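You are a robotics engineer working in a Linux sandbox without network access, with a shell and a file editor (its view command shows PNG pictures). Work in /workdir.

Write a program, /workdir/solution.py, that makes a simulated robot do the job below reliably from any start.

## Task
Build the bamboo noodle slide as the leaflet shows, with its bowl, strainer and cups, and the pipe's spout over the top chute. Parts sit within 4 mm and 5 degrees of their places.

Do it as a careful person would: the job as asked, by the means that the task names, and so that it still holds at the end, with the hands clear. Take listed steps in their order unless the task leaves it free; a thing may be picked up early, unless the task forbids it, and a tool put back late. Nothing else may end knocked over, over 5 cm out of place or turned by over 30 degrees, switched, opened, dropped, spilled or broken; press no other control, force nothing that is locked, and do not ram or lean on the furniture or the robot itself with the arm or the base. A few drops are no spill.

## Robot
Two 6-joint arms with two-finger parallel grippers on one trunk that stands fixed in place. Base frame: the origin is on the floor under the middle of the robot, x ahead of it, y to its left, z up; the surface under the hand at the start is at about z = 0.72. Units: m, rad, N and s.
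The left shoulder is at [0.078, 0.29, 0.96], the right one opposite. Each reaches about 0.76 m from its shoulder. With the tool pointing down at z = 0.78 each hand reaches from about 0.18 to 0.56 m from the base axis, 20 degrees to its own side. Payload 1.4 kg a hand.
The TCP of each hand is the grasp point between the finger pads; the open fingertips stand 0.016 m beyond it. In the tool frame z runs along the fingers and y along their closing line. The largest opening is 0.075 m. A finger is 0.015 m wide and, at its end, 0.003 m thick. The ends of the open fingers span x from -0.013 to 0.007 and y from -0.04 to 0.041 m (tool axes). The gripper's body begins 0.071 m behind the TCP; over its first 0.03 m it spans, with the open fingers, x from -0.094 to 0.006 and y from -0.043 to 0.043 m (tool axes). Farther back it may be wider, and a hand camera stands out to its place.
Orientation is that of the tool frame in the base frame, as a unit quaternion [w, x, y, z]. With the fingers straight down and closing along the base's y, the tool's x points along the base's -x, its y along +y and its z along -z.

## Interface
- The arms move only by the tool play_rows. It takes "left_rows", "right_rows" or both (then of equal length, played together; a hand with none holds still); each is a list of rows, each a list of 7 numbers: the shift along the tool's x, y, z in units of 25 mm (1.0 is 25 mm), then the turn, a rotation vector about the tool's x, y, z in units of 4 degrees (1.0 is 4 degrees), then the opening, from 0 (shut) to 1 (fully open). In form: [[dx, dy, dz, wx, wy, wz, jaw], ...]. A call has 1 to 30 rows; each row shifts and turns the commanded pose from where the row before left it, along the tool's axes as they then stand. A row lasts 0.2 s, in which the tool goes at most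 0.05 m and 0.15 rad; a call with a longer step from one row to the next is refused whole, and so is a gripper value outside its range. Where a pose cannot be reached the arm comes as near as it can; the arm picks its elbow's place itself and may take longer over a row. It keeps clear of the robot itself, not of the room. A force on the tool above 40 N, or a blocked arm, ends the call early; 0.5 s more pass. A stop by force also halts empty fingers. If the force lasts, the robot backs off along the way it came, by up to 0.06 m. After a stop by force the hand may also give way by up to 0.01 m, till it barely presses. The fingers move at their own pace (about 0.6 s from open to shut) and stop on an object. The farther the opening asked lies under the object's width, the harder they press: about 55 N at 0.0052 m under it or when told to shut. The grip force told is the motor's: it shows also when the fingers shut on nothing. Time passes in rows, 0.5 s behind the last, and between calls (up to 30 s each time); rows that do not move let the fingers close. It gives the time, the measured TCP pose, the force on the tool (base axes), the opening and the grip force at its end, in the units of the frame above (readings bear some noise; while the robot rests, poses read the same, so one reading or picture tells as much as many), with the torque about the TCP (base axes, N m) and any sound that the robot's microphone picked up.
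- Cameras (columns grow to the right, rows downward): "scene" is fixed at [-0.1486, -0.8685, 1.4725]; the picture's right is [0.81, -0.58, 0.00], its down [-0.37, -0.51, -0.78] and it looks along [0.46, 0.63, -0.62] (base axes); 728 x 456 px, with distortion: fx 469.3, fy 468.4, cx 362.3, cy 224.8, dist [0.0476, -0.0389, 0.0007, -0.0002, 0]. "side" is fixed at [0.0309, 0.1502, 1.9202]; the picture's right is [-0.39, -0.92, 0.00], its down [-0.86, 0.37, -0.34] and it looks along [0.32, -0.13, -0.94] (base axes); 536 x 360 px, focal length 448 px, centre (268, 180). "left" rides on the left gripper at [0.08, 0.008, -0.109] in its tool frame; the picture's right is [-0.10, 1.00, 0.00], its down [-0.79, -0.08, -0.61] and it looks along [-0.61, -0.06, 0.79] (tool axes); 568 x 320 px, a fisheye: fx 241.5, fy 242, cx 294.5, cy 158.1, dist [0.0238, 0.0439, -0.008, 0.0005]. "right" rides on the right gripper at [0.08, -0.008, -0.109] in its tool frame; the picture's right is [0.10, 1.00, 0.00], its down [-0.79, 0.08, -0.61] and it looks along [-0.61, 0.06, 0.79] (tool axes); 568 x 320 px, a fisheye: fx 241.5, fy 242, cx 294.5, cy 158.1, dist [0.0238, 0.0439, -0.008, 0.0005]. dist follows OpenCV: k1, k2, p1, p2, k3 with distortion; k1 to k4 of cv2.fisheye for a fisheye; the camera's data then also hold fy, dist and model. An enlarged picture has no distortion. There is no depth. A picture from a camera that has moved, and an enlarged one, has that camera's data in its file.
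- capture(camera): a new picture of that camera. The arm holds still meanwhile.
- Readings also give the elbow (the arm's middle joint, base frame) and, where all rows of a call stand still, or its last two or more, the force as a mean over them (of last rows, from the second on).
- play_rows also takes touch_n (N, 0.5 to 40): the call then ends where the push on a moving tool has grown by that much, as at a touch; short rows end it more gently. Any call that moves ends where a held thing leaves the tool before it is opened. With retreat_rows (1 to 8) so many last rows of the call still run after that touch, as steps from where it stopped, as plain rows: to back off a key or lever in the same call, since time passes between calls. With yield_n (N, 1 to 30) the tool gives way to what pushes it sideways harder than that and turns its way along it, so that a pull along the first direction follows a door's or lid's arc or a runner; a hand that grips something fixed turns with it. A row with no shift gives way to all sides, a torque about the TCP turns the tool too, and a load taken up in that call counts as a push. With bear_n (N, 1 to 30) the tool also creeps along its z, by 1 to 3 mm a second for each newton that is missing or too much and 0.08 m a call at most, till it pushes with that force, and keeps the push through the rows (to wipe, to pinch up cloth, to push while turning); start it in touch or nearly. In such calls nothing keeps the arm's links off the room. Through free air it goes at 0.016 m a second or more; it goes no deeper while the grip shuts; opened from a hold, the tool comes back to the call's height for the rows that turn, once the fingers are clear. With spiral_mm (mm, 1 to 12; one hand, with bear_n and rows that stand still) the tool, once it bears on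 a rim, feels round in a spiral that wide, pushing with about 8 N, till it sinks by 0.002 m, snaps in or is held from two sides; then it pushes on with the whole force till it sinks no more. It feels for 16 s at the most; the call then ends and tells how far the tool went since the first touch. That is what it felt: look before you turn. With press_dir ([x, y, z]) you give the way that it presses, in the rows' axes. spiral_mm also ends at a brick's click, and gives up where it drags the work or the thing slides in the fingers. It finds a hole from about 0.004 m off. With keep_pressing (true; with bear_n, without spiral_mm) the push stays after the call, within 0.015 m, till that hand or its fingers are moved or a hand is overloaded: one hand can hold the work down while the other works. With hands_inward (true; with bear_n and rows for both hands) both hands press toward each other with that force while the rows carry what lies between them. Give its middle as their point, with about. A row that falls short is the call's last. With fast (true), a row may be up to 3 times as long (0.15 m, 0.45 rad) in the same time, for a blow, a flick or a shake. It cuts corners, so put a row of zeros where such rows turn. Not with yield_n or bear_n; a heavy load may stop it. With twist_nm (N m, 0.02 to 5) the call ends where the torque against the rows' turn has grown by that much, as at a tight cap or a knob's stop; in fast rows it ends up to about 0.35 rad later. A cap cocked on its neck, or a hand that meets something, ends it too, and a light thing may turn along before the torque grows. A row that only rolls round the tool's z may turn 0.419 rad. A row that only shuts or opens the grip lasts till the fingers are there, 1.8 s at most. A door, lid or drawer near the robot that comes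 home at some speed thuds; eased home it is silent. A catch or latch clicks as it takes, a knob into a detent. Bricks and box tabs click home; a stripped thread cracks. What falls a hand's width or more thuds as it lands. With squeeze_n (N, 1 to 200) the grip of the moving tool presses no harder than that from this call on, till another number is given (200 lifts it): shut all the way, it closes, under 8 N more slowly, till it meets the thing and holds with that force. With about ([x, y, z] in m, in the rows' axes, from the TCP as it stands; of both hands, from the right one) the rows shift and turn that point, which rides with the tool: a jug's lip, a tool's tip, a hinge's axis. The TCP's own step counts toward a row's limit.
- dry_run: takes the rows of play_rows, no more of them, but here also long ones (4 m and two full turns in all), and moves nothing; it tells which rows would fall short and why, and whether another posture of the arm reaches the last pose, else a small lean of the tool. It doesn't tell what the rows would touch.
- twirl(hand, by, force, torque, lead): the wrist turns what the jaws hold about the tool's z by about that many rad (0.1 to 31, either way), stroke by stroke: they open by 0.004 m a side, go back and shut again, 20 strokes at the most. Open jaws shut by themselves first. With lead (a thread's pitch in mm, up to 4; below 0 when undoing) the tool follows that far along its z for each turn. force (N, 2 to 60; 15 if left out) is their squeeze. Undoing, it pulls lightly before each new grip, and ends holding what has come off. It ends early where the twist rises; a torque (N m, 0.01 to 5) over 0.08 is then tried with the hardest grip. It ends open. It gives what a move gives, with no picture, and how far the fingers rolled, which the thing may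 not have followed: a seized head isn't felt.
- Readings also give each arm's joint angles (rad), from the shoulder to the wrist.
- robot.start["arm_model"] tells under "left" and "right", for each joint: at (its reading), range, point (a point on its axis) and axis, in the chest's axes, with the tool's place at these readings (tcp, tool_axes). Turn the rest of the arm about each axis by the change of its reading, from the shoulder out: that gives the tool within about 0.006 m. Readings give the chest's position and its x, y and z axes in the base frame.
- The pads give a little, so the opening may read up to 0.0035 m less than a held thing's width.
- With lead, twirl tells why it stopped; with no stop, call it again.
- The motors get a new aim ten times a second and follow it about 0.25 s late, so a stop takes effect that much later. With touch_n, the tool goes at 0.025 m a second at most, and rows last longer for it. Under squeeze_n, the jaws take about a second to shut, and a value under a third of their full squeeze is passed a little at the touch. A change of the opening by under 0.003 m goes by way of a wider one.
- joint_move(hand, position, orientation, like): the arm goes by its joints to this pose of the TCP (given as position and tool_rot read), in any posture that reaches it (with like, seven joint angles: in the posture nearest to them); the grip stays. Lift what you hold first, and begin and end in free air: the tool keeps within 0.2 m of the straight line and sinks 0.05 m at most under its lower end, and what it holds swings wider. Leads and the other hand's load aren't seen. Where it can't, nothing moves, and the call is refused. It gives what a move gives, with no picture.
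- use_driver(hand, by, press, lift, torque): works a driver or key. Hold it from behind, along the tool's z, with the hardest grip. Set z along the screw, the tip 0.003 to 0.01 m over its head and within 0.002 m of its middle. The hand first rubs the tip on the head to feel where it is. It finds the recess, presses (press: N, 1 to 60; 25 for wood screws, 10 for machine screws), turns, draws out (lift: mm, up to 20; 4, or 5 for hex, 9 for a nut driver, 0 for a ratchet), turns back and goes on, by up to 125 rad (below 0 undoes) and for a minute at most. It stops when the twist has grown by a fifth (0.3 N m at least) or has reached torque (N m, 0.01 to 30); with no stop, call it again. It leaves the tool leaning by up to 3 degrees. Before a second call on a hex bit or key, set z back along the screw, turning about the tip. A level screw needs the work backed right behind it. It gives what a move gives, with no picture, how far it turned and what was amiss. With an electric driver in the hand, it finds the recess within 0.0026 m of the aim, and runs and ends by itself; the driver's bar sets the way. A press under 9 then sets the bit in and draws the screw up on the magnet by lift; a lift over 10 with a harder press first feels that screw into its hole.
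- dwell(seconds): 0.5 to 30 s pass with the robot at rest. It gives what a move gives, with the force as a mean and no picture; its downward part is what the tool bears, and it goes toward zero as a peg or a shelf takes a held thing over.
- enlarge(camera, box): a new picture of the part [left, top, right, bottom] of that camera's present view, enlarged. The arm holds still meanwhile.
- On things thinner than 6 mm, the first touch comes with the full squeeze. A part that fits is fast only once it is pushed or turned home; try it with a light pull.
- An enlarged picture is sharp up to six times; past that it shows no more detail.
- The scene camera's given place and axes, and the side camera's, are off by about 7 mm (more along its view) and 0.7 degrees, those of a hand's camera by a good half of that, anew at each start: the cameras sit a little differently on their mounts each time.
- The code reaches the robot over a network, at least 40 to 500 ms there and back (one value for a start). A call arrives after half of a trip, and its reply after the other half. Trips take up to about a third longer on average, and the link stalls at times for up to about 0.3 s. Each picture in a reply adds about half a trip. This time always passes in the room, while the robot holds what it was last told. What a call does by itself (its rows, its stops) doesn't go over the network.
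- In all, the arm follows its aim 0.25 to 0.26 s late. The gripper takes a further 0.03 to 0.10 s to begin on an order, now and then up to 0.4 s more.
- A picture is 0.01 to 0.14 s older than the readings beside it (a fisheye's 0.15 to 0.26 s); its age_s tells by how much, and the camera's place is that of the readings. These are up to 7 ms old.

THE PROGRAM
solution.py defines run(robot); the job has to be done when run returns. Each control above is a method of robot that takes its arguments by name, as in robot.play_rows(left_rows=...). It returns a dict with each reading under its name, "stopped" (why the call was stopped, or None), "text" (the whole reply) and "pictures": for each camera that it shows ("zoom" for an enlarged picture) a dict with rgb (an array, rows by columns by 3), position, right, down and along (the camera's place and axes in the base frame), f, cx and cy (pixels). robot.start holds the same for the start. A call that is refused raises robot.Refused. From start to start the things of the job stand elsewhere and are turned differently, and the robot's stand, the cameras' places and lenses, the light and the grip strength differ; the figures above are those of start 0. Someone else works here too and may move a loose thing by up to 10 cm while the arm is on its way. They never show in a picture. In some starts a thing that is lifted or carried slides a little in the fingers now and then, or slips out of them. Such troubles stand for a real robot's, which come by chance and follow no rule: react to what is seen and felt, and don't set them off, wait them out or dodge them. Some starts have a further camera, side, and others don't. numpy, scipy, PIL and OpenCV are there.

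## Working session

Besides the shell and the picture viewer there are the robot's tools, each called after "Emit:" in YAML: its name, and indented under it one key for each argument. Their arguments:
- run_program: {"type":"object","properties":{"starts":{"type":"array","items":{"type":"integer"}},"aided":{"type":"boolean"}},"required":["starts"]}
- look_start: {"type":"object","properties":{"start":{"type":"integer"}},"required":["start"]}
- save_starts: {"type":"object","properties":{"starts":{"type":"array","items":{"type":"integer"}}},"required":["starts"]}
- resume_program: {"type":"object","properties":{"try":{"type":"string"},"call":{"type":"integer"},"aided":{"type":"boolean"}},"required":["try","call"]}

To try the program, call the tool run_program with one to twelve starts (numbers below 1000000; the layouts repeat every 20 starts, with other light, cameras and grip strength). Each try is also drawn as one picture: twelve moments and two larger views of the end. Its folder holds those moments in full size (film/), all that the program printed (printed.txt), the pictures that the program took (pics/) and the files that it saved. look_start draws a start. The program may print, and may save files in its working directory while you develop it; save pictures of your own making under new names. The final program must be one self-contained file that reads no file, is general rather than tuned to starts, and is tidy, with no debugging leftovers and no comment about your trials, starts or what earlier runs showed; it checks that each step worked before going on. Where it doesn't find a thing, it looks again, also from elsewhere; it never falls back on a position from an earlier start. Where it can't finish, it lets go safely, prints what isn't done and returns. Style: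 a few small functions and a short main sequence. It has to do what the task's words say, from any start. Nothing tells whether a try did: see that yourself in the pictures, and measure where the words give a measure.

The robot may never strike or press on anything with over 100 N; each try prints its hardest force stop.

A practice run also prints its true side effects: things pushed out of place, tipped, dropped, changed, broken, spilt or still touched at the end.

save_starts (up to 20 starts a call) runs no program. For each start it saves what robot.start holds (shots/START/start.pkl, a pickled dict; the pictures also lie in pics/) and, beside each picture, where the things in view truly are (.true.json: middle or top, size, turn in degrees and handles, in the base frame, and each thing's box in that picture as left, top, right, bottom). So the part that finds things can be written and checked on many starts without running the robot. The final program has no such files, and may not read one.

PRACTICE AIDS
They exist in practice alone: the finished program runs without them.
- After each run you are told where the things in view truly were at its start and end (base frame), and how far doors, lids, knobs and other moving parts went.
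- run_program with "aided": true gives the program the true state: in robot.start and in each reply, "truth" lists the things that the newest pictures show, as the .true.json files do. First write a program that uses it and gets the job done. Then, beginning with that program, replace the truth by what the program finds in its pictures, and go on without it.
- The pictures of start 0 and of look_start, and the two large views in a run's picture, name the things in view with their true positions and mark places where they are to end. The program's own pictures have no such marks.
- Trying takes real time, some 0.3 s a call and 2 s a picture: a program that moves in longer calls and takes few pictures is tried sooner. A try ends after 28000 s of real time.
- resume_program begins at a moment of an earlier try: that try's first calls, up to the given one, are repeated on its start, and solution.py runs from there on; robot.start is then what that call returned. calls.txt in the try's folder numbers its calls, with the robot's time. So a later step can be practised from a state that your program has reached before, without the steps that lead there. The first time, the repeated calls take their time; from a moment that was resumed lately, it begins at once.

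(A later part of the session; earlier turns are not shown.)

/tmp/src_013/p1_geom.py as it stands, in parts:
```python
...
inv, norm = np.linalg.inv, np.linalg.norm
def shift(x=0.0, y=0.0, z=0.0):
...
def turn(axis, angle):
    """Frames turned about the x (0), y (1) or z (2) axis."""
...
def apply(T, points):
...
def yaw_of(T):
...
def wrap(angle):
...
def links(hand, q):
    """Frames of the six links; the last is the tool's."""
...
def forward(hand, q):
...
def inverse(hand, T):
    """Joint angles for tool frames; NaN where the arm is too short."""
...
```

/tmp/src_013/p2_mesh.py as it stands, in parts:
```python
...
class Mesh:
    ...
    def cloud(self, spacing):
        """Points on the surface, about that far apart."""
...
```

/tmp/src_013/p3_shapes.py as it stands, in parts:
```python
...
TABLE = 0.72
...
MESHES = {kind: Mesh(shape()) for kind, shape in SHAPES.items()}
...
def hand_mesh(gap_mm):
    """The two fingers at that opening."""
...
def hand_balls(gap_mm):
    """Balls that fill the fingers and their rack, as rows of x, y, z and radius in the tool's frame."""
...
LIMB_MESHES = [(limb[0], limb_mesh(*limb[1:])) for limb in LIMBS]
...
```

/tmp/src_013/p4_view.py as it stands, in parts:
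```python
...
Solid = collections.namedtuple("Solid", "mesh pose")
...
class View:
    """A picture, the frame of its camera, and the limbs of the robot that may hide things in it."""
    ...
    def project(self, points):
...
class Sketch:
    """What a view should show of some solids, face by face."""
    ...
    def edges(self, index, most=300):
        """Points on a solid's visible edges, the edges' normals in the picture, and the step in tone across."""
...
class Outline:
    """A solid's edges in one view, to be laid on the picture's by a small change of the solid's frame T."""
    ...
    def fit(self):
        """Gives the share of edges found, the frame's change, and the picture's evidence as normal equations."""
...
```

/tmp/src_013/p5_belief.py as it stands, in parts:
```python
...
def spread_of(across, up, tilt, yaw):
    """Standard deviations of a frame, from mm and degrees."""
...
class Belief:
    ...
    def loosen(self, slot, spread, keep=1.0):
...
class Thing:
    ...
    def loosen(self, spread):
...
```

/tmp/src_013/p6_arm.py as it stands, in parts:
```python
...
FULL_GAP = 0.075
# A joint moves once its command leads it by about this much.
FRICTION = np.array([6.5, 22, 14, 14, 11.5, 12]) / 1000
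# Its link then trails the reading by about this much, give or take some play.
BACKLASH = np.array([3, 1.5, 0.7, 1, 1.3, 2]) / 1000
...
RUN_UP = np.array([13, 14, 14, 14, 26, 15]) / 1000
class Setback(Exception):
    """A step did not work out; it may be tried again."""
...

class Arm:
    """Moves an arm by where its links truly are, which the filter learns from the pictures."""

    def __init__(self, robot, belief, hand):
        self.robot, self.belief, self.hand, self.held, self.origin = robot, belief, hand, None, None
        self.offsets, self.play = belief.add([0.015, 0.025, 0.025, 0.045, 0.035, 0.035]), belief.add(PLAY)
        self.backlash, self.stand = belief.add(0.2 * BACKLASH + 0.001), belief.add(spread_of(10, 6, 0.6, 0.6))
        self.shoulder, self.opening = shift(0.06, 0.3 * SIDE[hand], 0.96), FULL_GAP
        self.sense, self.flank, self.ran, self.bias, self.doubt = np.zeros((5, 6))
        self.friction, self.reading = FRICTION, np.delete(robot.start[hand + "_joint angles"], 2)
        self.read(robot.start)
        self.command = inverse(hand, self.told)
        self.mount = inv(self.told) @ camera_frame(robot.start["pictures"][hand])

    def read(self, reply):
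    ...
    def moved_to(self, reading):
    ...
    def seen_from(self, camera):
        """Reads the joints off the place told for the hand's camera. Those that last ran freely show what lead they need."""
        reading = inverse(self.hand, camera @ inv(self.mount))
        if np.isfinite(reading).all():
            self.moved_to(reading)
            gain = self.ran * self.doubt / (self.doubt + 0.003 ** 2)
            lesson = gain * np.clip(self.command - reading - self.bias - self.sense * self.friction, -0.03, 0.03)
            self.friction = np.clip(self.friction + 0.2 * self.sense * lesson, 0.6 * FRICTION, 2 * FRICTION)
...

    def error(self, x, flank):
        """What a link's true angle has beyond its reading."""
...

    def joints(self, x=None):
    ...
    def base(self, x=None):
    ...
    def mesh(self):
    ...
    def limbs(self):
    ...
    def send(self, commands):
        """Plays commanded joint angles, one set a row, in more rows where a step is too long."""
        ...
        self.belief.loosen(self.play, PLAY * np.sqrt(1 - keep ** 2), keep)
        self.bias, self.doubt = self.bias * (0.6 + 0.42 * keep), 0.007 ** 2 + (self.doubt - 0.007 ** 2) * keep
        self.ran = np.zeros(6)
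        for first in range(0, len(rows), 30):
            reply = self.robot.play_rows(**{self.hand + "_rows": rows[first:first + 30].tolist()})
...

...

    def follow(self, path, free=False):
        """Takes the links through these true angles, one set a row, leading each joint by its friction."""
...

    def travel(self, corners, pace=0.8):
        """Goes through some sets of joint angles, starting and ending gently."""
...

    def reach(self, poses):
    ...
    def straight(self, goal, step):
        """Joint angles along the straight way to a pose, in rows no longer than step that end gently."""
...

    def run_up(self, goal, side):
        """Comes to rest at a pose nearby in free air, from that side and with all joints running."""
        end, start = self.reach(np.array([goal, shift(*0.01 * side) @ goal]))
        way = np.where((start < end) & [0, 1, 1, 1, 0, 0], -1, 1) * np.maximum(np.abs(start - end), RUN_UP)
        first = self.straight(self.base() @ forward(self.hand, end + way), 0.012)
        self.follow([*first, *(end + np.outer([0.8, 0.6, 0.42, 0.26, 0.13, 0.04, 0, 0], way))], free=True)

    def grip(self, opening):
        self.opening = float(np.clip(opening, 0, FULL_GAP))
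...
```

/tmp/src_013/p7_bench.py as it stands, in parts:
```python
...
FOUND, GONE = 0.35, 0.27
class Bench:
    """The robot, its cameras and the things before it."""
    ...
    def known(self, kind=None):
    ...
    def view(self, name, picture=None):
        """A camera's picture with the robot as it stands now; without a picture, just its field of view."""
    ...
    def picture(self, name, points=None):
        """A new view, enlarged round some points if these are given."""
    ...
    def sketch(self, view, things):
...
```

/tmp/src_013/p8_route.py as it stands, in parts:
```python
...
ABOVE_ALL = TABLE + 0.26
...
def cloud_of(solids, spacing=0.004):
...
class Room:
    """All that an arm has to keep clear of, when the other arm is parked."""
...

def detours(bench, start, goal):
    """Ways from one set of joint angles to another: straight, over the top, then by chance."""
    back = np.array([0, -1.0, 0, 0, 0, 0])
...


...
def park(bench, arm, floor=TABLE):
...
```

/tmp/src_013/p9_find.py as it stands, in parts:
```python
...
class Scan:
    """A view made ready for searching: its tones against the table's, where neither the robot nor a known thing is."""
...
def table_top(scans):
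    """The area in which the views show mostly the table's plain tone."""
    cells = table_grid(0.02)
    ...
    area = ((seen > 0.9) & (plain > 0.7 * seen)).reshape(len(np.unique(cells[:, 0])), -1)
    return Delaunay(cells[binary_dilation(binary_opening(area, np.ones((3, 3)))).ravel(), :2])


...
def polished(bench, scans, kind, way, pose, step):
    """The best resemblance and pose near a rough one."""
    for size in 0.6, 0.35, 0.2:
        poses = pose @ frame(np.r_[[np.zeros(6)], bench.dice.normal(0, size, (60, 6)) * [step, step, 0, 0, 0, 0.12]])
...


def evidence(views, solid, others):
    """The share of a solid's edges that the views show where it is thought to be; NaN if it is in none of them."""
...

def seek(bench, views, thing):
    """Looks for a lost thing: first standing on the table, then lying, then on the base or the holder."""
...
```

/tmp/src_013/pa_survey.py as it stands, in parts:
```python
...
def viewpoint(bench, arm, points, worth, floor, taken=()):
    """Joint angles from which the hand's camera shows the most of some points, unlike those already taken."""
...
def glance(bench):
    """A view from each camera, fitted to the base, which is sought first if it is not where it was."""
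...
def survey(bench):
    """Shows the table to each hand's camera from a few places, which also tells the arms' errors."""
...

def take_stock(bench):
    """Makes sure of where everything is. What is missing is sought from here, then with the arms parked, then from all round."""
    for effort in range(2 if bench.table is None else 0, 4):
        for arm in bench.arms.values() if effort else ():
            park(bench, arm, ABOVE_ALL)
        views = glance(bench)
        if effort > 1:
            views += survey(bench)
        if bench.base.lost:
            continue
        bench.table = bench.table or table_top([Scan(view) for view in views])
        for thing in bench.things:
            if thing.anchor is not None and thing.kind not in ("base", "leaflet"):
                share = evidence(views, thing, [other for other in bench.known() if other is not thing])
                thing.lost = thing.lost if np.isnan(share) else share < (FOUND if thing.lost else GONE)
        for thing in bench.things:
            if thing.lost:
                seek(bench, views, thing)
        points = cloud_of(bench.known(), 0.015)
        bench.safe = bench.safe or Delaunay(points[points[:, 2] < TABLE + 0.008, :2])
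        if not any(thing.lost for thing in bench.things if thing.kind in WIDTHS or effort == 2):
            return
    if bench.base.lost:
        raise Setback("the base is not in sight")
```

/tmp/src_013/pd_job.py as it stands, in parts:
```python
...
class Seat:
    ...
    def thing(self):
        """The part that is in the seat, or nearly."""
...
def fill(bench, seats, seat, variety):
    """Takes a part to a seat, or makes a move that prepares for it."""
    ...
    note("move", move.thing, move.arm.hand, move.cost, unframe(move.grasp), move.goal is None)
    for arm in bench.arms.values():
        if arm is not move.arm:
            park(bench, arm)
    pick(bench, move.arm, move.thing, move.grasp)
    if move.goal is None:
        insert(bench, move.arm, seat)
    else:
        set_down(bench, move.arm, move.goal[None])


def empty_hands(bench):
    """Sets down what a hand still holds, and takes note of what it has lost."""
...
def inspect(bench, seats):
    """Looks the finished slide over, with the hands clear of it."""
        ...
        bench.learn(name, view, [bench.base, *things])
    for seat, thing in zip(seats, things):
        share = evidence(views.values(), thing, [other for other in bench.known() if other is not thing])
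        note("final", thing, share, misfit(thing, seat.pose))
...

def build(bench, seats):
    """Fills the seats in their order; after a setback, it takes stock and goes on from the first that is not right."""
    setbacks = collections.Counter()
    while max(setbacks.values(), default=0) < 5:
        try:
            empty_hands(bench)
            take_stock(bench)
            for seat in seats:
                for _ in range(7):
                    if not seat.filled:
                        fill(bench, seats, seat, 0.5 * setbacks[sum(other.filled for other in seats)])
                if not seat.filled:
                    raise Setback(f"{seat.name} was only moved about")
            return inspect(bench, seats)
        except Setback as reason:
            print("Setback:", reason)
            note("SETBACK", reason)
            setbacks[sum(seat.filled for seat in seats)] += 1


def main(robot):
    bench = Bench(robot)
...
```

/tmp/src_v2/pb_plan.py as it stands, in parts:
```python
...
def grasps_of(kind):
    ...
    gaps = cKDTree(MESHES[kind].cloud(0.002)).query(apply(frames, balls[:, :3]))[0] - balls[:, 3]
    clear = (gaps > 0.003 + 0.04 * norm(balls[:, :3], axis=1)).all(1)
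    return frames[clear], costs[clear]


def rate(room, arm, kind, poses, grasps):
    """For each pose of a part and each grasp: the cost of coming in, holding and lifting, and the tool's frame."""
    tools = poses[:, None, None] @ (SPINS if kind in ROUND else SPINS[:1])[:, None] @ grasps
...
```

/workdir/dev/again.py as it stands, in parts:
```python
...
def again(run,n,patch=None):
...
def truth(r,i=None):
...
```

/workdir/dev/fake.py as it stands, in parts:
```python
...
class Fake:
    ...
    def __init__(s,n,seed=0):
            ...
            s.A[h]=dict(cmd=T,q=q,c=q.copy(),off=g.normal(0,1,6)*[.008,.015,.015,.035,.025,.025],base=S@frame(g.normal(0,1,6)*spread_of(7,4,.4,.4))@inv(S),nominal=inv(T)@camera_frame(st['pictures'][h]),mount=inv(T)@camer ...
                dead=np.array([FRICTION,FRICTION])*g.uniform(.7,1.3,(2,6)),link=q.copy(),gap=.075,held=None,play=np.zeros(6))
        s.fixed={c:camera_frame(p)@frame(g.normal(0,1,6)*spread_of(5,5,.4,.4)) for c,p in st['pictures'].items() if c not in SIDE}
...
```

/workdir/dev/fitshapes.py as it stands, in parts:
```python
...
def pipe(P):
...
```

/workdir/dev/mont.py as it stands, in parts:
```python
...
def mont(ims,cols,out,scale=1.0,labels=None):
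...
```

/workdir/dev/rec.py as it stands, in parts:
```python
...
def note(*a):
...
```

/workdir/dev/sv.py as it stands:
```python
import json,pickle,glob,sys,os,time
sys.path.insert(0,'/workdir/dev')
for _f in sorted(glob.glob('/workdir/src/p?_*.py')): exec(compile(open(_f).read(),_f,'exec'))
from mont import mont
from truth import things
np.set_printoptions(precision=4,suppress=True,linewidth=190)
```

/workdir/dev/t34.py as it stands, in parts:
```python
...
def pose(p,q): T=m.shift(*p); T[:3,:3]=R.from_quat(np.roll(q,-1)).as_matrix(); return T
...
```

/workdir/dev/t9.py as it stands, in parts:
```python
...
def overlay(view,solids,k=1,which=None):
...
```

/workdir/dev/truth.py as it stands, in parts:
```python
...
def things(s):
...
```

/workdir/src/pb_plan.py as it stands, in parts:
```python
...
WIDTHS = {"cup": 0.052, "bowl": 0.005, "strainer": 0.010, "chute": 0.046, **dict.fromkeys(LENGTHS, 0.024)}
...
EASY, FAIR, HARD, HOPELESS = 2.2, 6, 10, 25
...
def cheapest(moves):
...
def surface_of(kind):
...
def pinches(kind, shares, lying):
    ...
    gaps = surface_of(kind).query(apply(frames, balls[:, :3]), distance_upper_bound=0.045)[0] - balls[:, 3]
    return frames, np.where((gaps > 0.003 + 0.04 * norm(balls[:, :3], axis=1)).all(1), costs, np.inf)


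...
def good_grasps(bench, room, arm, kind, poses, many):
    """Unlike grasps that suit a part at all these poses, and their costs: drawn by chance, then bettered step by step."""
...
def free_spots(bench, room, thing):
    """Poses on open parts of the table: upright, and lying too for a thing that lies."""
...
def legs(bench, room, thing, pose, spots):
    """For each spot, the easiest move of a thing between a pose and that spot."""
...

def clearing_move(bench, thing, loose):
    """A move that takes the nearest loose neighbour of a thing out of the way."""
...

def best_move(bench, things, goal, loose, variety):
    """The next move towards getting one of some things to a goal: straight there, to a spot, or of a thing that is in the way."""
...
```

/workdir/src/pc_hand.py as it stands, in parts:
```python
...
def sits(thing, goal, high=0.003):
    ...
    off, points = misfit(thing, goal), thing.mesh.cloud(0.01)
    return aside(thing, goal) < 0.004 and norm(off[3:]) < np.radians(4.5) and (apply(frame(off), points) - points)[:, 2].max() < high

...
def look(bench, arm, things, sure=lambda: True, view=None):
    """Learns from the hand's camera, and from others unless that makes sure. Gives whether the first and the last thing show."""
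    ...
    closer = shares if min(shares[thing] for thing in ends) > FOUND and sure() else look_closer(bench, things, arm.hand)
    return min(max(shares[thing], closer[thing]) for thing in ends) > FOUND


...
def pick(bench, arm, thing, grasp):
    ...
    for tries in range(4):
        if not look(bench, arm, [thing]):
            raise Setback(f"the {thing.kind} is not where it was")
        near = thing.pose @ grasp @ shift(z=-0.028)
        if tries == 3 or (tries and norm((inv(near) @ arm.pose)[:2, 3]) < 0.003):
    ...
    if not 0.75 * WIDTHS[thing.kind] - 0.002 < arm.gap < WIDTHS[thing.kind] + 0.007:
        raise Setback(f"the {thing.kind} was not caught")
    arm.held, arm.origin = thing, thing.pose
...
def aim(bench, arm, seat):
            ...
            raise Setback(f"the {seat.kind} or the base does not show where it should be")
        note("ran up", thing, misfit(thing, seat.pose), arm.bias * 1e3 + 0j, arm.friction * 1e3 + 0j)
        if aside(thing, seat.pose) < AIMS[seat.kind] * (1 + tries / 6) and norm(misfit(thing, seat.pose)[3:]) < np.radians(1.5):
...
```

```bash
cd /workdir/dev; cat > t41.py <<'EOF'
from again import *
run=sys.argv[1]; out=[]
def patch(m,r):
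    L=m.Bench.learn
    def learn(self,name,view,things):
        s=L(self,name,view,things); t=things[-1]
        if getattr(t,'kind','')=='pipe':
            tr=[x for x in truth(r) if 'pipe' in x['name']]
            out.append(dict(i=r.i,name=name,pic=view.picture,pose=view.pose,pipe=t.pose,others=[(x.kind,x.pose) for x in self.known() if x is not t],
              arms=[(a.gap,a.pose,[s.pose for s in a.limbs()]) for a in self.arms.values()],true=tr[0]['yaw'] if tr else None,base=m.yaw_of(self.base.pose),truebase=[x['yaw'] for x in truth(r,0) if 'base' in x['name']]))
        return s
    m.Bench.learn=learn
again(run,9999,patch); pickle.dump(out,open('/tmp/pipe_%s.pkl'%run,'wb')); print(run,len(out))
EOF
export OMP_NUM_THREADS=1; (python t41.py 014_start34 >/tmp/o1.txt 2>&1; ) & (python t41.py 014_start24 >/tmp/o2.txt 2>&1; python t41.py 014_start35 >>/tmp/o2.txt 2>&1; python t41.py 013_start2 >> /tmp/o2.txt 2>&1) & 
cp -r /workdir/src /tmp/src_014; cd /workdir; python - <<'EOF'
import re
def sub(f,a,b,n=1):
    p='src/'+f; s=open(p).read(); assert s.count(a)>=1,(f,a); assert n!=1 or s.count(a)==1,(f,a,s.count(a)); open(p,'w').write(s.replace(a,b))
f='p6_arm.py'
sub(f,'''# A joint moves once its command leads it by about this much.
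FRICTION = np.array([6.5, 22, 14, 14, 11.5, 12]) / 1000
''','''# The arm's weights, as link, place on it and kg; and those of the parts.
MASSES = [(1, (0, 0, 0.13), 0.9), (2, (-0.05, 0, 0.12), 0.9), (3, (0, 0, 0.05), 0.45), (4, (0, 0, 0), 0.35), (5, (-0.03, 0, -0.1), 0.9)]
PAYLOADS = collections.defaultdict(lambda: 0.06, bowl=0.12, strainer=0.02)
# A joint gives way by this much for each N m that its motor does not know of.
SOFTNESS = np.array([12.5, 12.5, 12.5, 75, 75, 75]) / 1000
# It moves once its command leads it by the first row, and by the second for each N m that it bears.
FRICTION = np.array([[6.7, 4.9, 1.7, 11.5, 11, 11.1], [0, 2.05, 2.6, 5.6, 15.7, 9.7]]) / 1000
''')
sub(f,'''class Arm:
''','''def weight_torques(hand, q, masses):
    frames = links(hand, q + np.eye(7, 6, -1) * 1e-4)
    energy = sum(9.81 * mass * frames[link][:, 2] @ (*place, 1) for link, place, mass in masses)
    return (energy[0] - energy[1:]) / 1e-4


class Arm:
''')
sub(f,'''        self.sense, self.flank, self.ran, self.bias, self.doubt = np.zeros((5, 6))
        self.friction, self.reading = FRICTION, np.delete(robot.start[hand + "_joint angles"], 2)
''','''        self.sense, self.flank, self.reading = *np.zeros((2, 6)), np.delete(robot.start[hand + "_joint angles"], 2)
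''')
s=open('src/'+f).read(); a=s.index('        """Reads the joints off the place told'); b=s.index('    def error(self')
sub(f,s[a:b],'''        """Reads the joints off the place told for the hand's camera, which is finer than their own readings."""
        reading = inverse(self.hand, camera @ inv(self.mount))
        if np.isfinite(reading).all():
            self.moved_to(reading)

''')
sub(f,'''        self.bias, self.doubt = self.bias * (0.6 + 0.42 * keep), 0.007 ** 2 + (self.doubt - 0.007 ** 2) * keep
        self.ran = np.zeros(6)
''','')
s=open('src/'+f).read(); a=s.index('    def follow(self'); b=s.index('    def travel(self')
sub(f,s[a:b],'''    def lead(self, q, sense):
        """How far the commands have to be ahead of joints that move in these senses."""
        own, load = weight_torques(self.hand, q, MASSES), 0
        if self.held:
            centre = apply(inv(self.pose) @ self.held.pose, self.held.mesh.centre).mean(0)
            load = weight_torques(self.hand, q, [(5, centre, PAYLOADS[self.held.kind])])
        return sense * (FRICTION[0] + FRICTION[1] * np.abs(own)) - SOFTNESS * (0.032 * own + load)

    def follow(self, path, relax=()):
        """Takes the links through these true angles, one set a row. Joints that stay, or are to relax at the end, rest on their friction."""
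        steps, commands = np.diff([self.joints(), *path], axis=0), []
        moving = np.abs(steps).sum(0) > 0.004
        for q, step in zip(path, steps):
            self.sense = np.clip(self.sense + step / 0.0015, -1, 1) * moving
            reading = np.where(moving, q - self.error(self.belief.x, self.sense), self.reading)
            commands.append(reading + self.lead(q, self.sense))
        if np.any(relax):
            commands.append(reading + self.lead(q, self.sense * ~relax))
        self.send(commands)
        last = steps[-8:].sum(0)
        self.flank = np.where(np.abs(last) > 0.012, np.sign(last), self.flank)
        self.sense *= ~np.any(relax, axis=()) if len(relax) else 1

''')
EOF
sed -n '/def follow/,/def travel/p' src/p6_arm.py >/dev/null
```

```text
(no output)
```

```bash
cd /workdir; cat > dev/ed.py <<'EOF'
def sub(f,a,b):
    p='/workdir/src/'+f; s=open(p).read(); assert s.count(a)==1,(f,a,s.count(a)); open(p,'w').write(s.replace(a,b))
def between(f,a,b,new):
    p='/workdir/src/'+f; s=open(p).read(); assert s.count(a)==1,(f,a,s.count(a)); i=s.index(a); j=s.index(b,i+1) if b else len(s); open(p,'w').write(s[:i]+new+s[j:])
EOF
cd dev; python - <<'EOF'
from ed import *
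f='p6_arm.py'
between(f,'    def follow(self','    def travel(self','''    def follow(self, path, idle=None):
        """Takes the links through these true angles, one set a row. Joints that stay, or end idle, rest on their friction."""
        steps, commands, run = np.diff([self.joints(), *path], axis=0), [], np.zeros(6)
        moving = np.abs(steps).sum(0) > 0.004
        for q, step in zip(path, steps):
            self.sense = np.clip(self.sense + step / 0.0015, -1, 1) * moving
            run = run * (run * self.sense > 0) + step
            reading = np.where(moving, q - self.error(self.belief.x, self.sense), self.reading)
            commands.append(reading + self.lead(q, self.sense))
        if idle is not None:
            self.sense[idle] = 0
            commands.append(reading + self.lead(q, self.sense))
        self.send(commands)
        self.flank = np.where(np.abs(run) > 0.012, np.sign(run), self.flank)

''')
between(f,'    def run_up(self','    def grip(self','''    def run_up(self, goal, side):
        """Comes to rest at a pose nearby in free air, from that side, with the joints that go on from there about to move."""
        end, start = self.reach(np.array([goal, shift(*0.01 * side) @ goal]))
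        way = np.where(start < end - 0.0014, -1, 1) * np.maximum(np.abs(start - end), RUN_UP)
        first = self.straight(self.base() @ forward(self.hand, end + way), 0.012)
        self.follow([*first, *(end + np.outer([0.8, 0.6, 0.42, 0.26, 0.13, 0.04, 0], way))], np.abs(start - end) < 0.0014)

''')
f='p8_route.py'
between(f,'def detours(','def travel(','''def retreats(arm, q):
    """Joint angles clear of a place: none, or with the shoulder raised, the tool lifted, or the tool lifted and drawn back."""
    tool, ways = forward(arm.hand, q), [q]
    for height in 0.06, 0.15, 0.27:
        lifted = shift(z=height) @ tool
        ways += [q - 2 * height * np.eye(6)[1], *inverse(arm.hand, np.array([lifted, lifted @ shift(z=-0.07)]))]
    return [way for way in ways if np.isfinite(way).all()]


def detours(bench, arm, start, goal):
    """Ways from one set of joint angles to another: straight, over the top, then by chance."""
    pairs = np.array(list(itertools.product(retreats(arm, start), retreats(arm, goal))))
    for pair in pairs[np.argsort(norm(pairs - [start, goal], axis=2).sum(1))]:
        yield [*pair, goal]
    for count in range(150):
        a, b = bench.dice.choice(pairs)
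        yield [a, (a + b) / 2 + bench.dice.normal(0, 0.1 + count / 400, 6), b, goal]


''')
sub(f,'detours(bench, start, goal):\n        if','detours(bench, arm, start, goal):\n        if')
f='p9_find.py'
sub(f,'''binary_dilation(binary_opening(area, np.ones((3, 3)))).ravel()''','''binary_dilation(binary_opening(area, np.ones((3, 3))), iterations=5).ravel()''')
sub(f,'''"""The area in which the views show mostly the table's plain tone."""''','''"""The area in which the views show mostly the table's plain tone, and a margin for what things hide of it."""''')
sub(f,'''    for size in 0.6, 0.35, 0.2:''','''    for size in 0.6, 0.6, 0.35, 0.2:''')
sub('pc_hand.py',''', arm.bias * 1e3 + 0j, arm.friction * 1e3 + 0j)''',')')
EOF
cat t16.py t17.py; cat /tmp/o1.txt /tmp/o2.txt
```

```text
from fake import *
def note(*a): pass
def setup(n):
    r=Fake(n); b=Bench(r)
    for k,T in r.parts: t=next(t for t in b.things if t.lost and t.kind==k); t.put(T,np.zeros(6)); t.lost=False
    b.base=b.known('base')[0]; P=cloud_of(b.known(),.015); b.safe=Delaunay(P[P[:,2]<TABLE+.008,:2]); return b
if __name__=='__main__':
  for n in map(int,sys.argv[1:]):
    b=setup(n); seats=leaflet_steps(b); out=[]; t=time.time()
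    for s in seats:
        for _ in range(7):
            placed=[o.thing for o in seats]; loose=[th for th in b.known() if th.kind in WIDTHS and th not in placed]; ths=[th for th in loose if th.kind==s.kind]; t0=time.time()
            m=best_move(b,ths,shift(z=max(-2*PRESSES[s.kind],0))@s.pose,loose,0)
            if m.cost>HOPELESS: out.append('%s:FAIL%.0f'%(s.kind,m.cost)); m=Move(0,None,ths[0],None,None); break
            out.append('%s:%s%.1f%s%s'%(m.thing.kind[:3],m.arm.hand[0],m.cost,'' if m.goal is None else '>' if m.goal[2,2]>.5 else '_','(%.0fs)'%(time.time()-t0) if time.time()-t0>5 else ''))
            if m.goal is None: break
            m.thing.put(m.goal,np.zeros(6))
        m.thing.put(s.pose,np.zeros(6))
    print(n,'%.0fs'%(time.time()-t),*out,flush=True)
from fake import *
for f in ('m_full.py','rec.py'):
    if os.path.exists(f): exec(compile(open(f).read(),f,'exec'),sys.modules['sv'].__dict__)
import sv
for n in map(int,sys.argv[1:]):
    os.makedirs(f'/tmp/f{n}',exist_ok=True); os.chdir(f'/tmp/f{n}')
    r=Fake(n); t=time.time(); sv.run(r); os.remove('log.pkl'); B=inv(dict(r.parts)['base'])
    print(n,'sim %.0f calls %d pics %d wall %.0f'%(r.time,r.calls,r.pics,time.time()-t),[e for e in r.events if e[0]=='TOUCH'],flush=True)
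```

```bash
cd /workdir/dev; python - <<'EOF'
from ed import *
f='pb_plan.py'
between(f,'def clearing_move(','def best_move(','''def taking_cost(bench, thing, without=()):
    room = Room(bench, [thing, *without])
    return min(good_grasps(bench, room, arm, thing.kind, thing.pose[None], True)[1].min() for arm in bench.arms.values())


def clearing_move(bench, thing, loose):
    """A move that takes a loose neighbour out of the way, if such make a thing hard to take."""
    def distance(pose):
        return norm(pose[..., :2, 3] - thing.pose[:2, 3], axis=-1)

    near = [other for other in loose if 0 < distance(other.pose) < 0.15]
    if taking_cost(bench, thing) < max(FAIR, taking_cost(bench, thing, near) + 2):
        return None
    for other in sorted(near, key=lambda other: min(taking_cost(bench, thing, [other]), HOPELESS) + 20 * distance(other.pose)):
        room = Room(bench, [other])
        spots = free_spots(bench, room, other)
        move = cheapest(legs(bench, room, other, other.pose, spots[distance(spots) > 0.17]))
        if move.cost < FAIR:
            return move


''')
sub(f,'''    return frames, np.where((gaps > 0.003 + 0.04 * norm(balls[:, :3], axis=1)).all(1), costs, np.inf)
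''','''    clear = (gaps > 0.003 + 0.04 * norm(balls[:, :3], axis=1)).all(1)
    if kind == "pipe":
        shut = hand_balls(round(WIDTHS[kind] * 1000))
        clear &= (surface_of("spout").query(apply(frames, shut[:, :3]), distance_upper_bound=0.045)[0] > shut[:, 3] + 0.006).all(1)
    return frames, np.where(clear, costs, np.inf)
''')
f='p9_find.py'
sub(f,'def seek(','''def spout_turn(bench, view, pipe, degrees):
    """How far a view shows the spout turned from where it is thought to be, give or take so much; and the weight of that."""
    points, normals, steps = bench.sketch(view, [pipe]).edges(0, 2000)
    top, spread, out = shift(z=0.22), np.diag(spread_of(0.7, 0.7, 0.2, degrees) ** 2), norm(points[:, :2], axis=1) > 0.014
    if out.sum() < 20:
        return 0, 0
    share, change, H, _ = Outline(view, inv(view.pose) @ pipe.pose @ top, spread, points[out] - top[:3, 3], normals[out], steps[out]).fit()
    return change[5], (share > FOUND) * share * (1 / inv(inv(spread) + H)[5, 5] - 1 / spread[5, 5])


def find_spout(bench, pipe):
    """Measures the pipe's turn, which only its spout tells, in the cameras that show that. Gives whether they did."""
    box, views = apply(pipe.pose, list(itertools.product((-0.04, 0.08), (-0.05, 0.05), (0.16, 0.25)))), []
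    for name in bench.cameras:
        if (norm(bench.sketch(bench.view(name), [pipe]).edges(0)[0][:, :2], axis=1) > 0.014).sum() > 3:
            views.append(bench.picture(name, box))
            bench.learn(name, views[-1], [pipe])
    for degrees in 10, 4, 3:
        turns, weights = np.transpose([(0, 1), *(spout_turn(bench, view, pipe, degrees) for view in views)])
        pipe.offset = pipe.offset @ turn(2, np.average(turns, weights=weights))
    return weights.sum() > np.radians(1.5) ** -2


def seek(''')
EOF
sleep 200; cat /tmp/o1.txt /tmp/o2.txt; cat t13.py
```

```text
The slide is built.
014_start24 20
Setback: the right arm has no free way
The slide is built.
014_start35 14
from rp import *
for d in sys.argv[1:]:
    n=int(d.split('start')[1])%20; t=time.time(); b,vs=surveyed('/workdir/runs/'+d); TP=true_poses(things(n))
    B=[T for k,T in TP if k=='base'][0]; C=B@inv(b.base.pose); zs=vs[-3:]; vs=vs[:-3]; out=[]; b.table=table_top([Scan(v) for v in vs]); out.append(str(b.table.points.min(0).round(2))+str(b.table.points.max(0).round(2))); b.fixed=['scene']; b.picture=lambda n,p: zs[0]
    for kind in KIT:
        th=Thing(b.belief,kind); b.things.append(th); seek(b,vs,th)
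        if th.lost: out.append(kind+' LOST'); continue
        T=C@th.pose; ds=[(norm(T[:3,3]-U[:3,3]),U) for k,U in TP if k==kind]; o='%s %.2f'%(kind[:3],evidence(vs,th,[o for o in b.known() if o is not th]))
        if ds:
            e,U=min(ds,key=lambda x:x[0]); out.append(o+'(%d%s)'%(e*1e3,'' if kind in ROUND else ',%d°'%np.degrees(wrap(yaw_of(T)-yaw_of(U)))))
        else: out.append(o+'(%.3f,%.3f,%d)'%(T[0,3]-B[0,3],T[1,3]-B[1,3],np.degrees(yaw_of(T))))
    print(d,'%.0fs'%(time.time()-t),*out,flush=True)
    pickle.dump([(t.kind,C@t.pose) for t in b.known()],open(f'/workdir/dev/found_{n}.pkl','wb'))
```

```bash
cd /workdir/dev; cat > t42.py <<'EOF'
from t9 import *
import types
ims=[];lab=[]
for run in sys.argv[1:]:
  for d in pickle.load(open('/tmp/pipe_%s.pkl'%run,'rb')):
    if d['true'] is None: continue
    bl=[s for g,T,L in d['arms'] for s in (Solid(hand_mesh(round(g*2000)/2),T),*(Solid(m,P) for (l,m),P in zip(LIMB_MESHES,L)))]
    v=View(d['pic'],d['pose'],bl); others=[Solid(MESHES[k],T) for k,T in d['others']]
    b=types.SimpleNamespace(sketch=lambda view,th: Sketch(view,[*th,*others])); true=np.radians(d['true']-d['truebase'][0])+d['base']; out=[]
    for off in(0,-14,-7,7,14):
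        T=d['pipe']@turn(2,true-yaw_of(d['pipe'])+np.radians(off))
        for deg in(10,4,3):
            t,w=spout_turn(b,v,Solid(MESHES['pipe'],T),deg); T=T@turn(2,t*w/(w+1))
        out.append('%5.1f(%.1f)'%(np.degrees(wrap(yaw_of(T)-true)),np.degrees(w**-.5)) if w>0 else '     -    ')
        if off==0:
            im=overlay(v,[Solid(MESHES['pipe'],T),*others],2); c=v.project(apply(T,[[.025,0,.21]]))[0]*2; c=np.clip(c,120,np.array(im.shape[1::-1])-120).astype(int); im=im[c[1]-120:c[1]+120,c[0]-120:c[0]+120]
    if any('(' in o for o in out): print(run,d['i'],d['name'].ljust(5),'fish' if v.fisheye else 'zoom',*out,flush=True); ims.append(im); lab.append('%s %d %s'%(run[-2:],d['i'],d['name']))
mont(ims,8,'/workdir/v/a.png',1,lab)
EOF
sleep 150; cat /tmp/o1.txt /tmp/o2.txt | grep -v -i set; OMP_NUM_THREADS=1 python t42.py $(ls /tmp/pipe_*.pkl | sed 's/.*pipe_//; s/.pkl//')
```

```text
The slide is built.
014_start24 20
The slide is built.
014_start35 14
The slide is built.
013_start2 21
013_start2 376 left  fish   0.0(1.2)   0.1(1.2)      -       0.0(1.3)   0.1(1.2)
013_start2 380 left  fish   0.2(1.1)   0.3(1.1)   0.3(1.1)   0.3(1.1)   0.3(1.1)
013_start2 383 left  fish  -0.8(1.6)      -      -0.8(1.7)  -0.8(1.6)  -0.8(1.6)
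013_start2 385 left  fish   0.5(1.0)   0.5(1.0)   0.5(1.0)   0.5(1.0)      -    
013_start2 386 scene zoom  -0.1(0.8)  -0.1(0.8)  -0.1(0.8)  -0.1(0.8)  -0.1(0.8)
013_start2 387 side  zoom   1.4(0.8)   1.4(0.8)   1.4(0.8)   1.4(0.8)   1.4(0.8)
013_start2 389 left  fish   0.4(0.9)   0.4(0.9)   0.4(0.9)   0.4(0.9)   0.4(0.9)
013_start2 390 scene zoom  -0.3(0.9)  -0.3(0.9)  -0.3(0.9)  -0.3(0.8)  -0.3(0.9)
013_start2 391 side  zoom   1.2(0.8)   1.2(0.8)   1.2(0.8)   1.2(0.8)   1.2(0.8)
013_start2 393 left  fish   0.3(1.0)   0.3(1.0)   0.3(1.0)   0.3(1.0)   0.3(1.0)
013_start2 403 scene zoom  -1.0(0.8)  -0.9(0.8)  -1.0(0.8)  -0.9(0.8)  -0.9(0.8)
013_start2 403 side  zoom  -0.2(0.9)  -0.3(0.9)  -0.3(0.9)  -0.3(0.9)  -0.3(0.9)
014_start24 352 right fish   3.1(1.8)   3.1(1.8)   2.9(1.7)   2.9(1.7)   3.6(1.9)
014_start24 354 right fish   1.4(1.2)   1.4(1.2)   1.4(1.2)   1.5(1.2)   1.5(1.2)
014_start24 358 right fish  -0.1(1.5)  -0.0(1.8)   0.0(1.7)  -0.1(1.5)  -0.1(1.5)
014_start24 360 right fish  -1.0(1.4)  -1.0(1.4)  -1.0(1.4)  -1.0(1.4)  -1.0(1.4)
014_start24 362 right fish  -0.6(1.2)  -0.6(1.2)  -0.5(1.2)  -0.5(1.2)  -0.5(1.2)
014_start24 366 right fish  -0.5(1.2)  -0.5(1.3)  -0.5(1.3)  -0.4(1.2)  -0.4(1.2)
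014_start24 382 scene zoom   0.1(0.8)   0.1(0.8)   0.1(0.8)   0.1(0.8)   0.1(0.8)
014_start24 383 side  zoom   2.1(1.1)   2.1(1.1)   2.1(1.1)   2.1(1.1)   2.1(1.1)
014_start24 395 scene zoom  -0.1(0.8)  -0.1(0.8)  -0.1(0.8)  -0.1(0.8)  -0.1(0.8)
014_start24 395 left  zoom   2.8(2.0)      -       2.8(2.0)   2.8(2.0)   2.8(2.0)
014_start24 395 side  zoom   0.7(1.1)   0.7(1.1)   0.7(1.1)   0.7(1.1)   0.8(1.1)
014_start35 357 scene zoom  -1.1(1.2)  -0.9(1.0)  -0.9(1.0)  -1.1(1.2)  -1.1(1.2)
014_start35 370 scene zoom  -1.3(0.9)  -1.3(0.9)  -1.3(0.9)  -1.3(0.9)  -1.3(0.9)
014_start35 370 right zoom  -5.1(1.5)  -5.1(1.5)  -5.1(1.5)  -5.1(1.5)  -5.1(1.5)
014_start35 370 side  zoom  -1.0(0.8)  -1.0(0.8)  -1.0(0.8)  -1.0(0.8)  -1.0(0.8)
```

View /workdir/v/a.png

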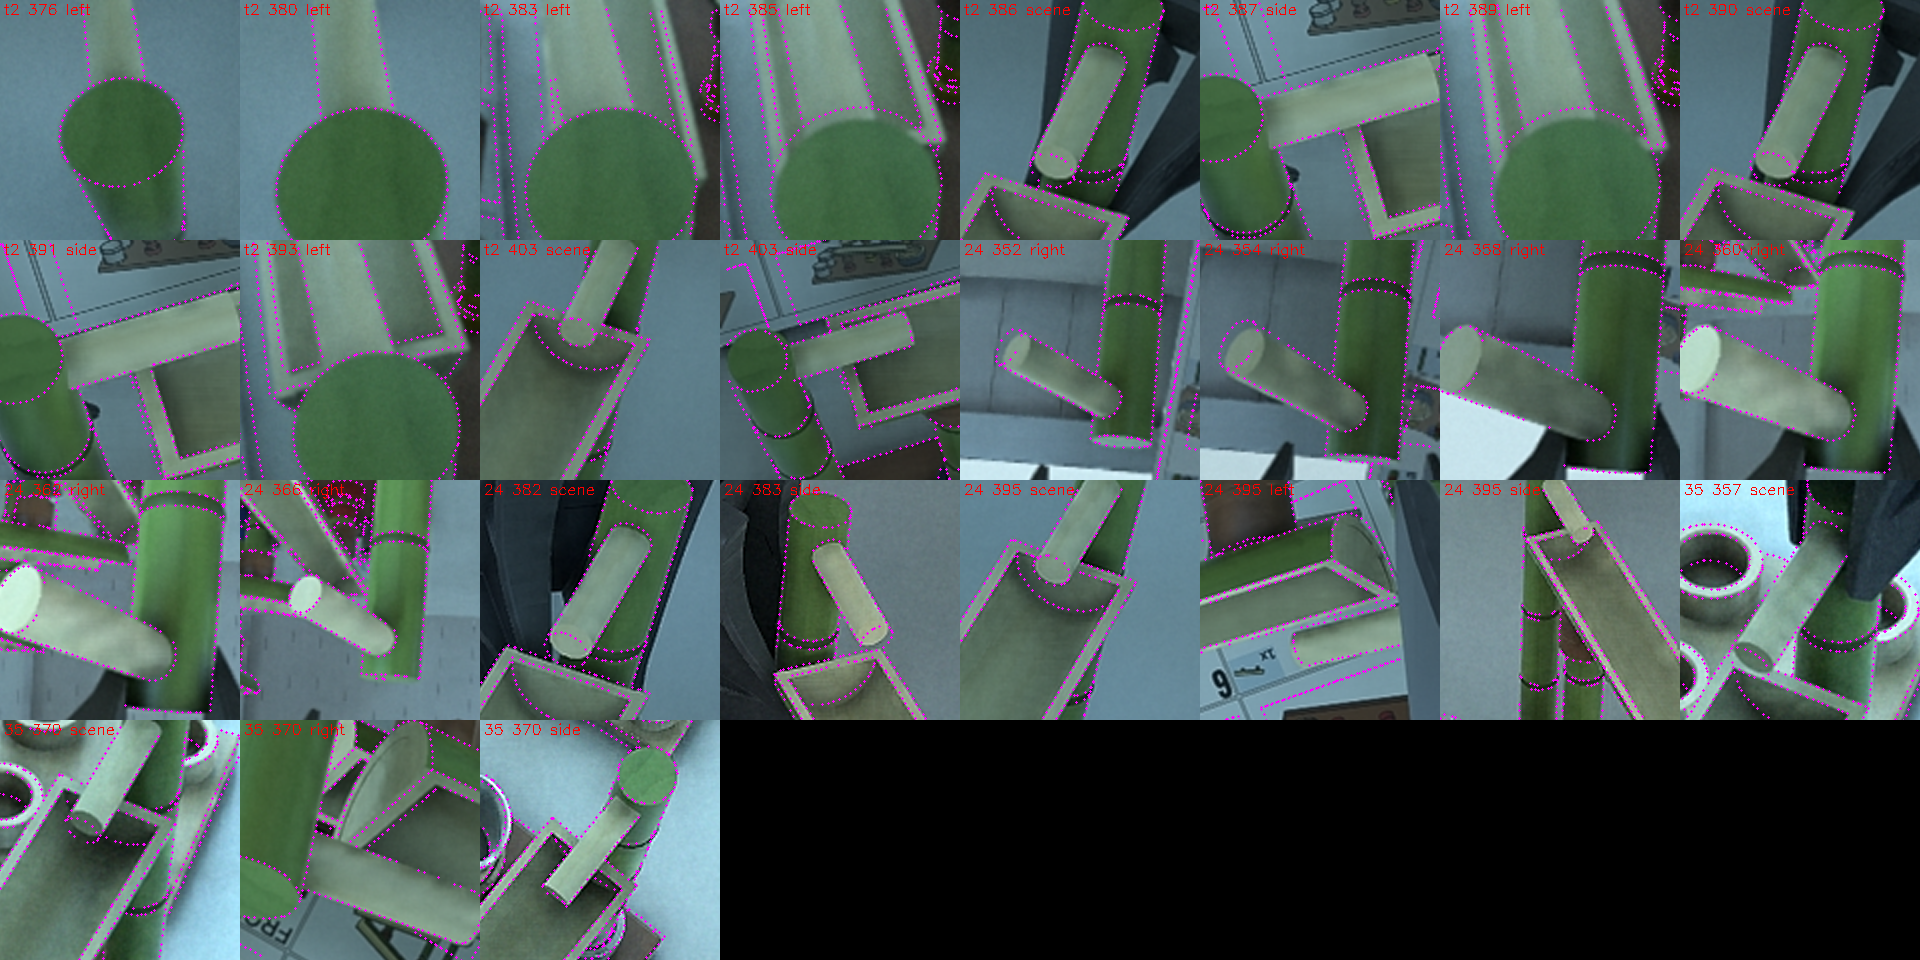

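```bash
cd /workdir/dev; python - <<'EOF'
from ed import *
f='pc_hand.py'
sub(f,'np.radians(4.5)','np.radians(3.5)')
sub(f,'''    return min(max(shares[thing], closer[thing]) for thing in ends) > FOUND
''','''    if things[-1].kind == "pipe":
        find_spout(bench, things[-1])
    return min(max(shares[thing], closer[thing]) for thing in ends) > FOUND


def sight(bench, arm, thing):
    """Finds a part that is to be taken in the hand's camera, where it was or close by."""
    view = bench.picture(arm.hand)
    for spread in np.zeros(6), spread_of(10, 0, 0, 5):
        thing.loosen(spread)
        if bench.learn(arm.hand, view, [thing]).get(thing, 0) > FOUND:
            return thing.kind == "pipe" and find_spout(bench, thing)
    thing.lost = True
    raise Setback(f"the {thing.kind} is not where it was")
''')
sub(f,'''        if not look(bench, arm, [thing]):
            raise Setback(f"the {thing.kind} is not where it was")
        near''','''        sight(bench, arm, thing)
        near''')
sub(f,'''        raise Setback(f"the {thing.kind} was not caught")''','''        thing.lost = True
        raise Setback(f"the {thing.kind} was not caught")''')
sub(f,'''    if not look(bench, arm, [thing]):
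        raise Setback(f"the {thing.kind} did not stay''','''    if not look(bench, arm, [thing]):
        thing.lost = True
        raise Setback(f"the {thing.kind} did not stay''')
f='pa_survey.py'
between(f,'def take_stock(',None,'''def take_stock(bench):
    """Makes sure of where everything is. What is missing is sought from here, then with the arms parked, then from all round."""
    for effort in range(2 if bench.table is None else 0, 4):
        for arm in bench.arms.values() if effort else ():
            park(bench, arm, ABOVE_ALL)
        views = glance(bench)
        if effort > 1:
            views += survey(bench)
        if bench.base.lost:
            continue
        bench.table = bench.table or table_top([Scan(view) for view in views])
        for thing in bench.things:
            if thing.kind in (*WIDTHS, "holder") and (thing.carrier or not thing.lost):
                share = evidence(views, thing, [other for other in bench.known() if other is not thing])
                thing.lost = thing.lost if np.isnan(share) else share < (FOUND if thing.lost else GONE)
                if thing.lost or share < 0.4: note("stock", effort, thing, share)
        for thing in bench.things:
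            if thing.lost:
                seek(bench, views, thing)
                note("sought", effort, thing, thing.lost or thing.pose[:3, 3])
        points = cloud_of(bench.known(), 0.015)
        bench.safe = bench.safe or Delaunay(points[points[:, 2] < TABLE + 0.008, :2])
        if not any(thing.lost for thing in bench.things if thing.kind in WIDTHS or effort == 2):
            return
    if bench.base.lost:
        raise Setback("the base is not in sight")


''')
f='pd_job.py'
sub(f,'''    for seat, thing in zip(seats, things):
''','''    for arm in bench.arms.values():
        if find_spout(bench, things[-1]):
            break
        spout = apply(things[-1].pose, MESHES["spout"].cloud(0.02))
        travel(bench, arm, viewpoint(bench, arm, spout, np.ones(len(spout)), ABOVE_ALL)[0], ABOVE_ALL)
        find_spout(bench, things[-1])
        park(bench, arm, ABOVE_ALL)
    for seat, thing in zip(seats, things):
''')
between(f,'def build(','def main(','''def build(bench, seats):
    """Takes stock and works on the first seat that is not filled, again and again, till all are or one will not be."""
    moves, setbacks, seat = collections.Counter(), collections.Counter(), None
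    while moves[seat] < 16 and setbacks[seat] < 6:
        try:
            empty_hands(bench)
            take_stock(bench)
            seat = next((seat for seat in seats if not seat.filled), None)
            if seat is None:
                return inspect(bench, seats)
            moves[seat] += 1
            fill(bench, seats, seat, 0.5 * setbacks[seat])
        except Setback as reason:
            print("Setback:", reason)
            note("SETBACK", reason)
            setbacks[seat] += 1


''')
EOF
cat /tmp/o1.txt; sed -i 's/dead=np.array(\[FRICTION,FRICTION\])\*g.uniform(.7,1.3,(2,6))/dead=g.uniform(.9,1.1,(2,6))/; s/dd=a\[.dead.\]\*s.rng.uniform(.9,1.1,6)/dd=a["dead"]*s.rng.uniform(.9,1.1,6)*(FRICTION[0]+FRICTION[1]*abs(weight_torques(h,a["q"],MASSES)))/' fake.py; grep -c weight_torques fake.py; export OMP_NUM_THREADS=1; (timeout 570 python t17.py 2 > /tmp/o3.txt 2>&1 &) ; ls /tmp/pipe_014_start34.pkl && python t42.py 014_start34
```

```text
1ls: cannot access '/tmp/pipe_014_start34.pkl': No such file or directory
```

```bash
cd /workdir/dev; sleep 240; cat /tmp/o1.txt /tmp/o3.txt; ps aux | grep "python t" | head; ls /tmp/pipe_014_start34.pkl && OMP_NUM_THREADS=1 python t42.py 014_start34
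```

```text
Setback: the strainer is not where it was
Setback: a red post was only moved about
The slide is built.
014_start34 26
Setback: the strainer does not sit right
Setback: the strainer does not sit right
Setback: the strainer does not go into its seat
Setback: the left arm has no free way
Setback: the chute does not go into its seat
Setback: the strainer does not go into its seat
Setback: the strainer does not go into its seat
Setback: the strainer does not go into its seat
Not in place: the strainer, the chute on the blue posts, the pipe
2 sim 1825 calls 560 pics 760 wall 243 []
agent     6664  0.0  0.0   4320  2656 ?        S    19:26   0:00 grep python t
/tmp/pipe_014_start34.pkl
014_start34 577 side  zoom   0.5(1.0)   0.5(1.0)   0.5(1.0)   0.5(1.0)   0.5(1.0)
014_start34 581 side  zoom   1.3(1.0)   1.3(1.0)   1.3(1.0)   1.3(1.0)   1.3(1.0)
014_start34 588 side  zoom   0.9(0.9)   0.9(0.9)   0.9(0.9)   0.9(0.9)   0.9(0.9)
014_start34 594 scene zoom   1.0(1.0)   1.0(1.0)   1.0(1.0)   1.0(1.0)   1.0(1.0)
014_start34 594 left  zoom   1.6(1.8)   1.7(1.8)   1.6(1.8)   1.6(1.8)   1.6(1.8)
014_start34 594 side  zoom   1.0(1.1)   1.0(1.1)      -          -          -    
```

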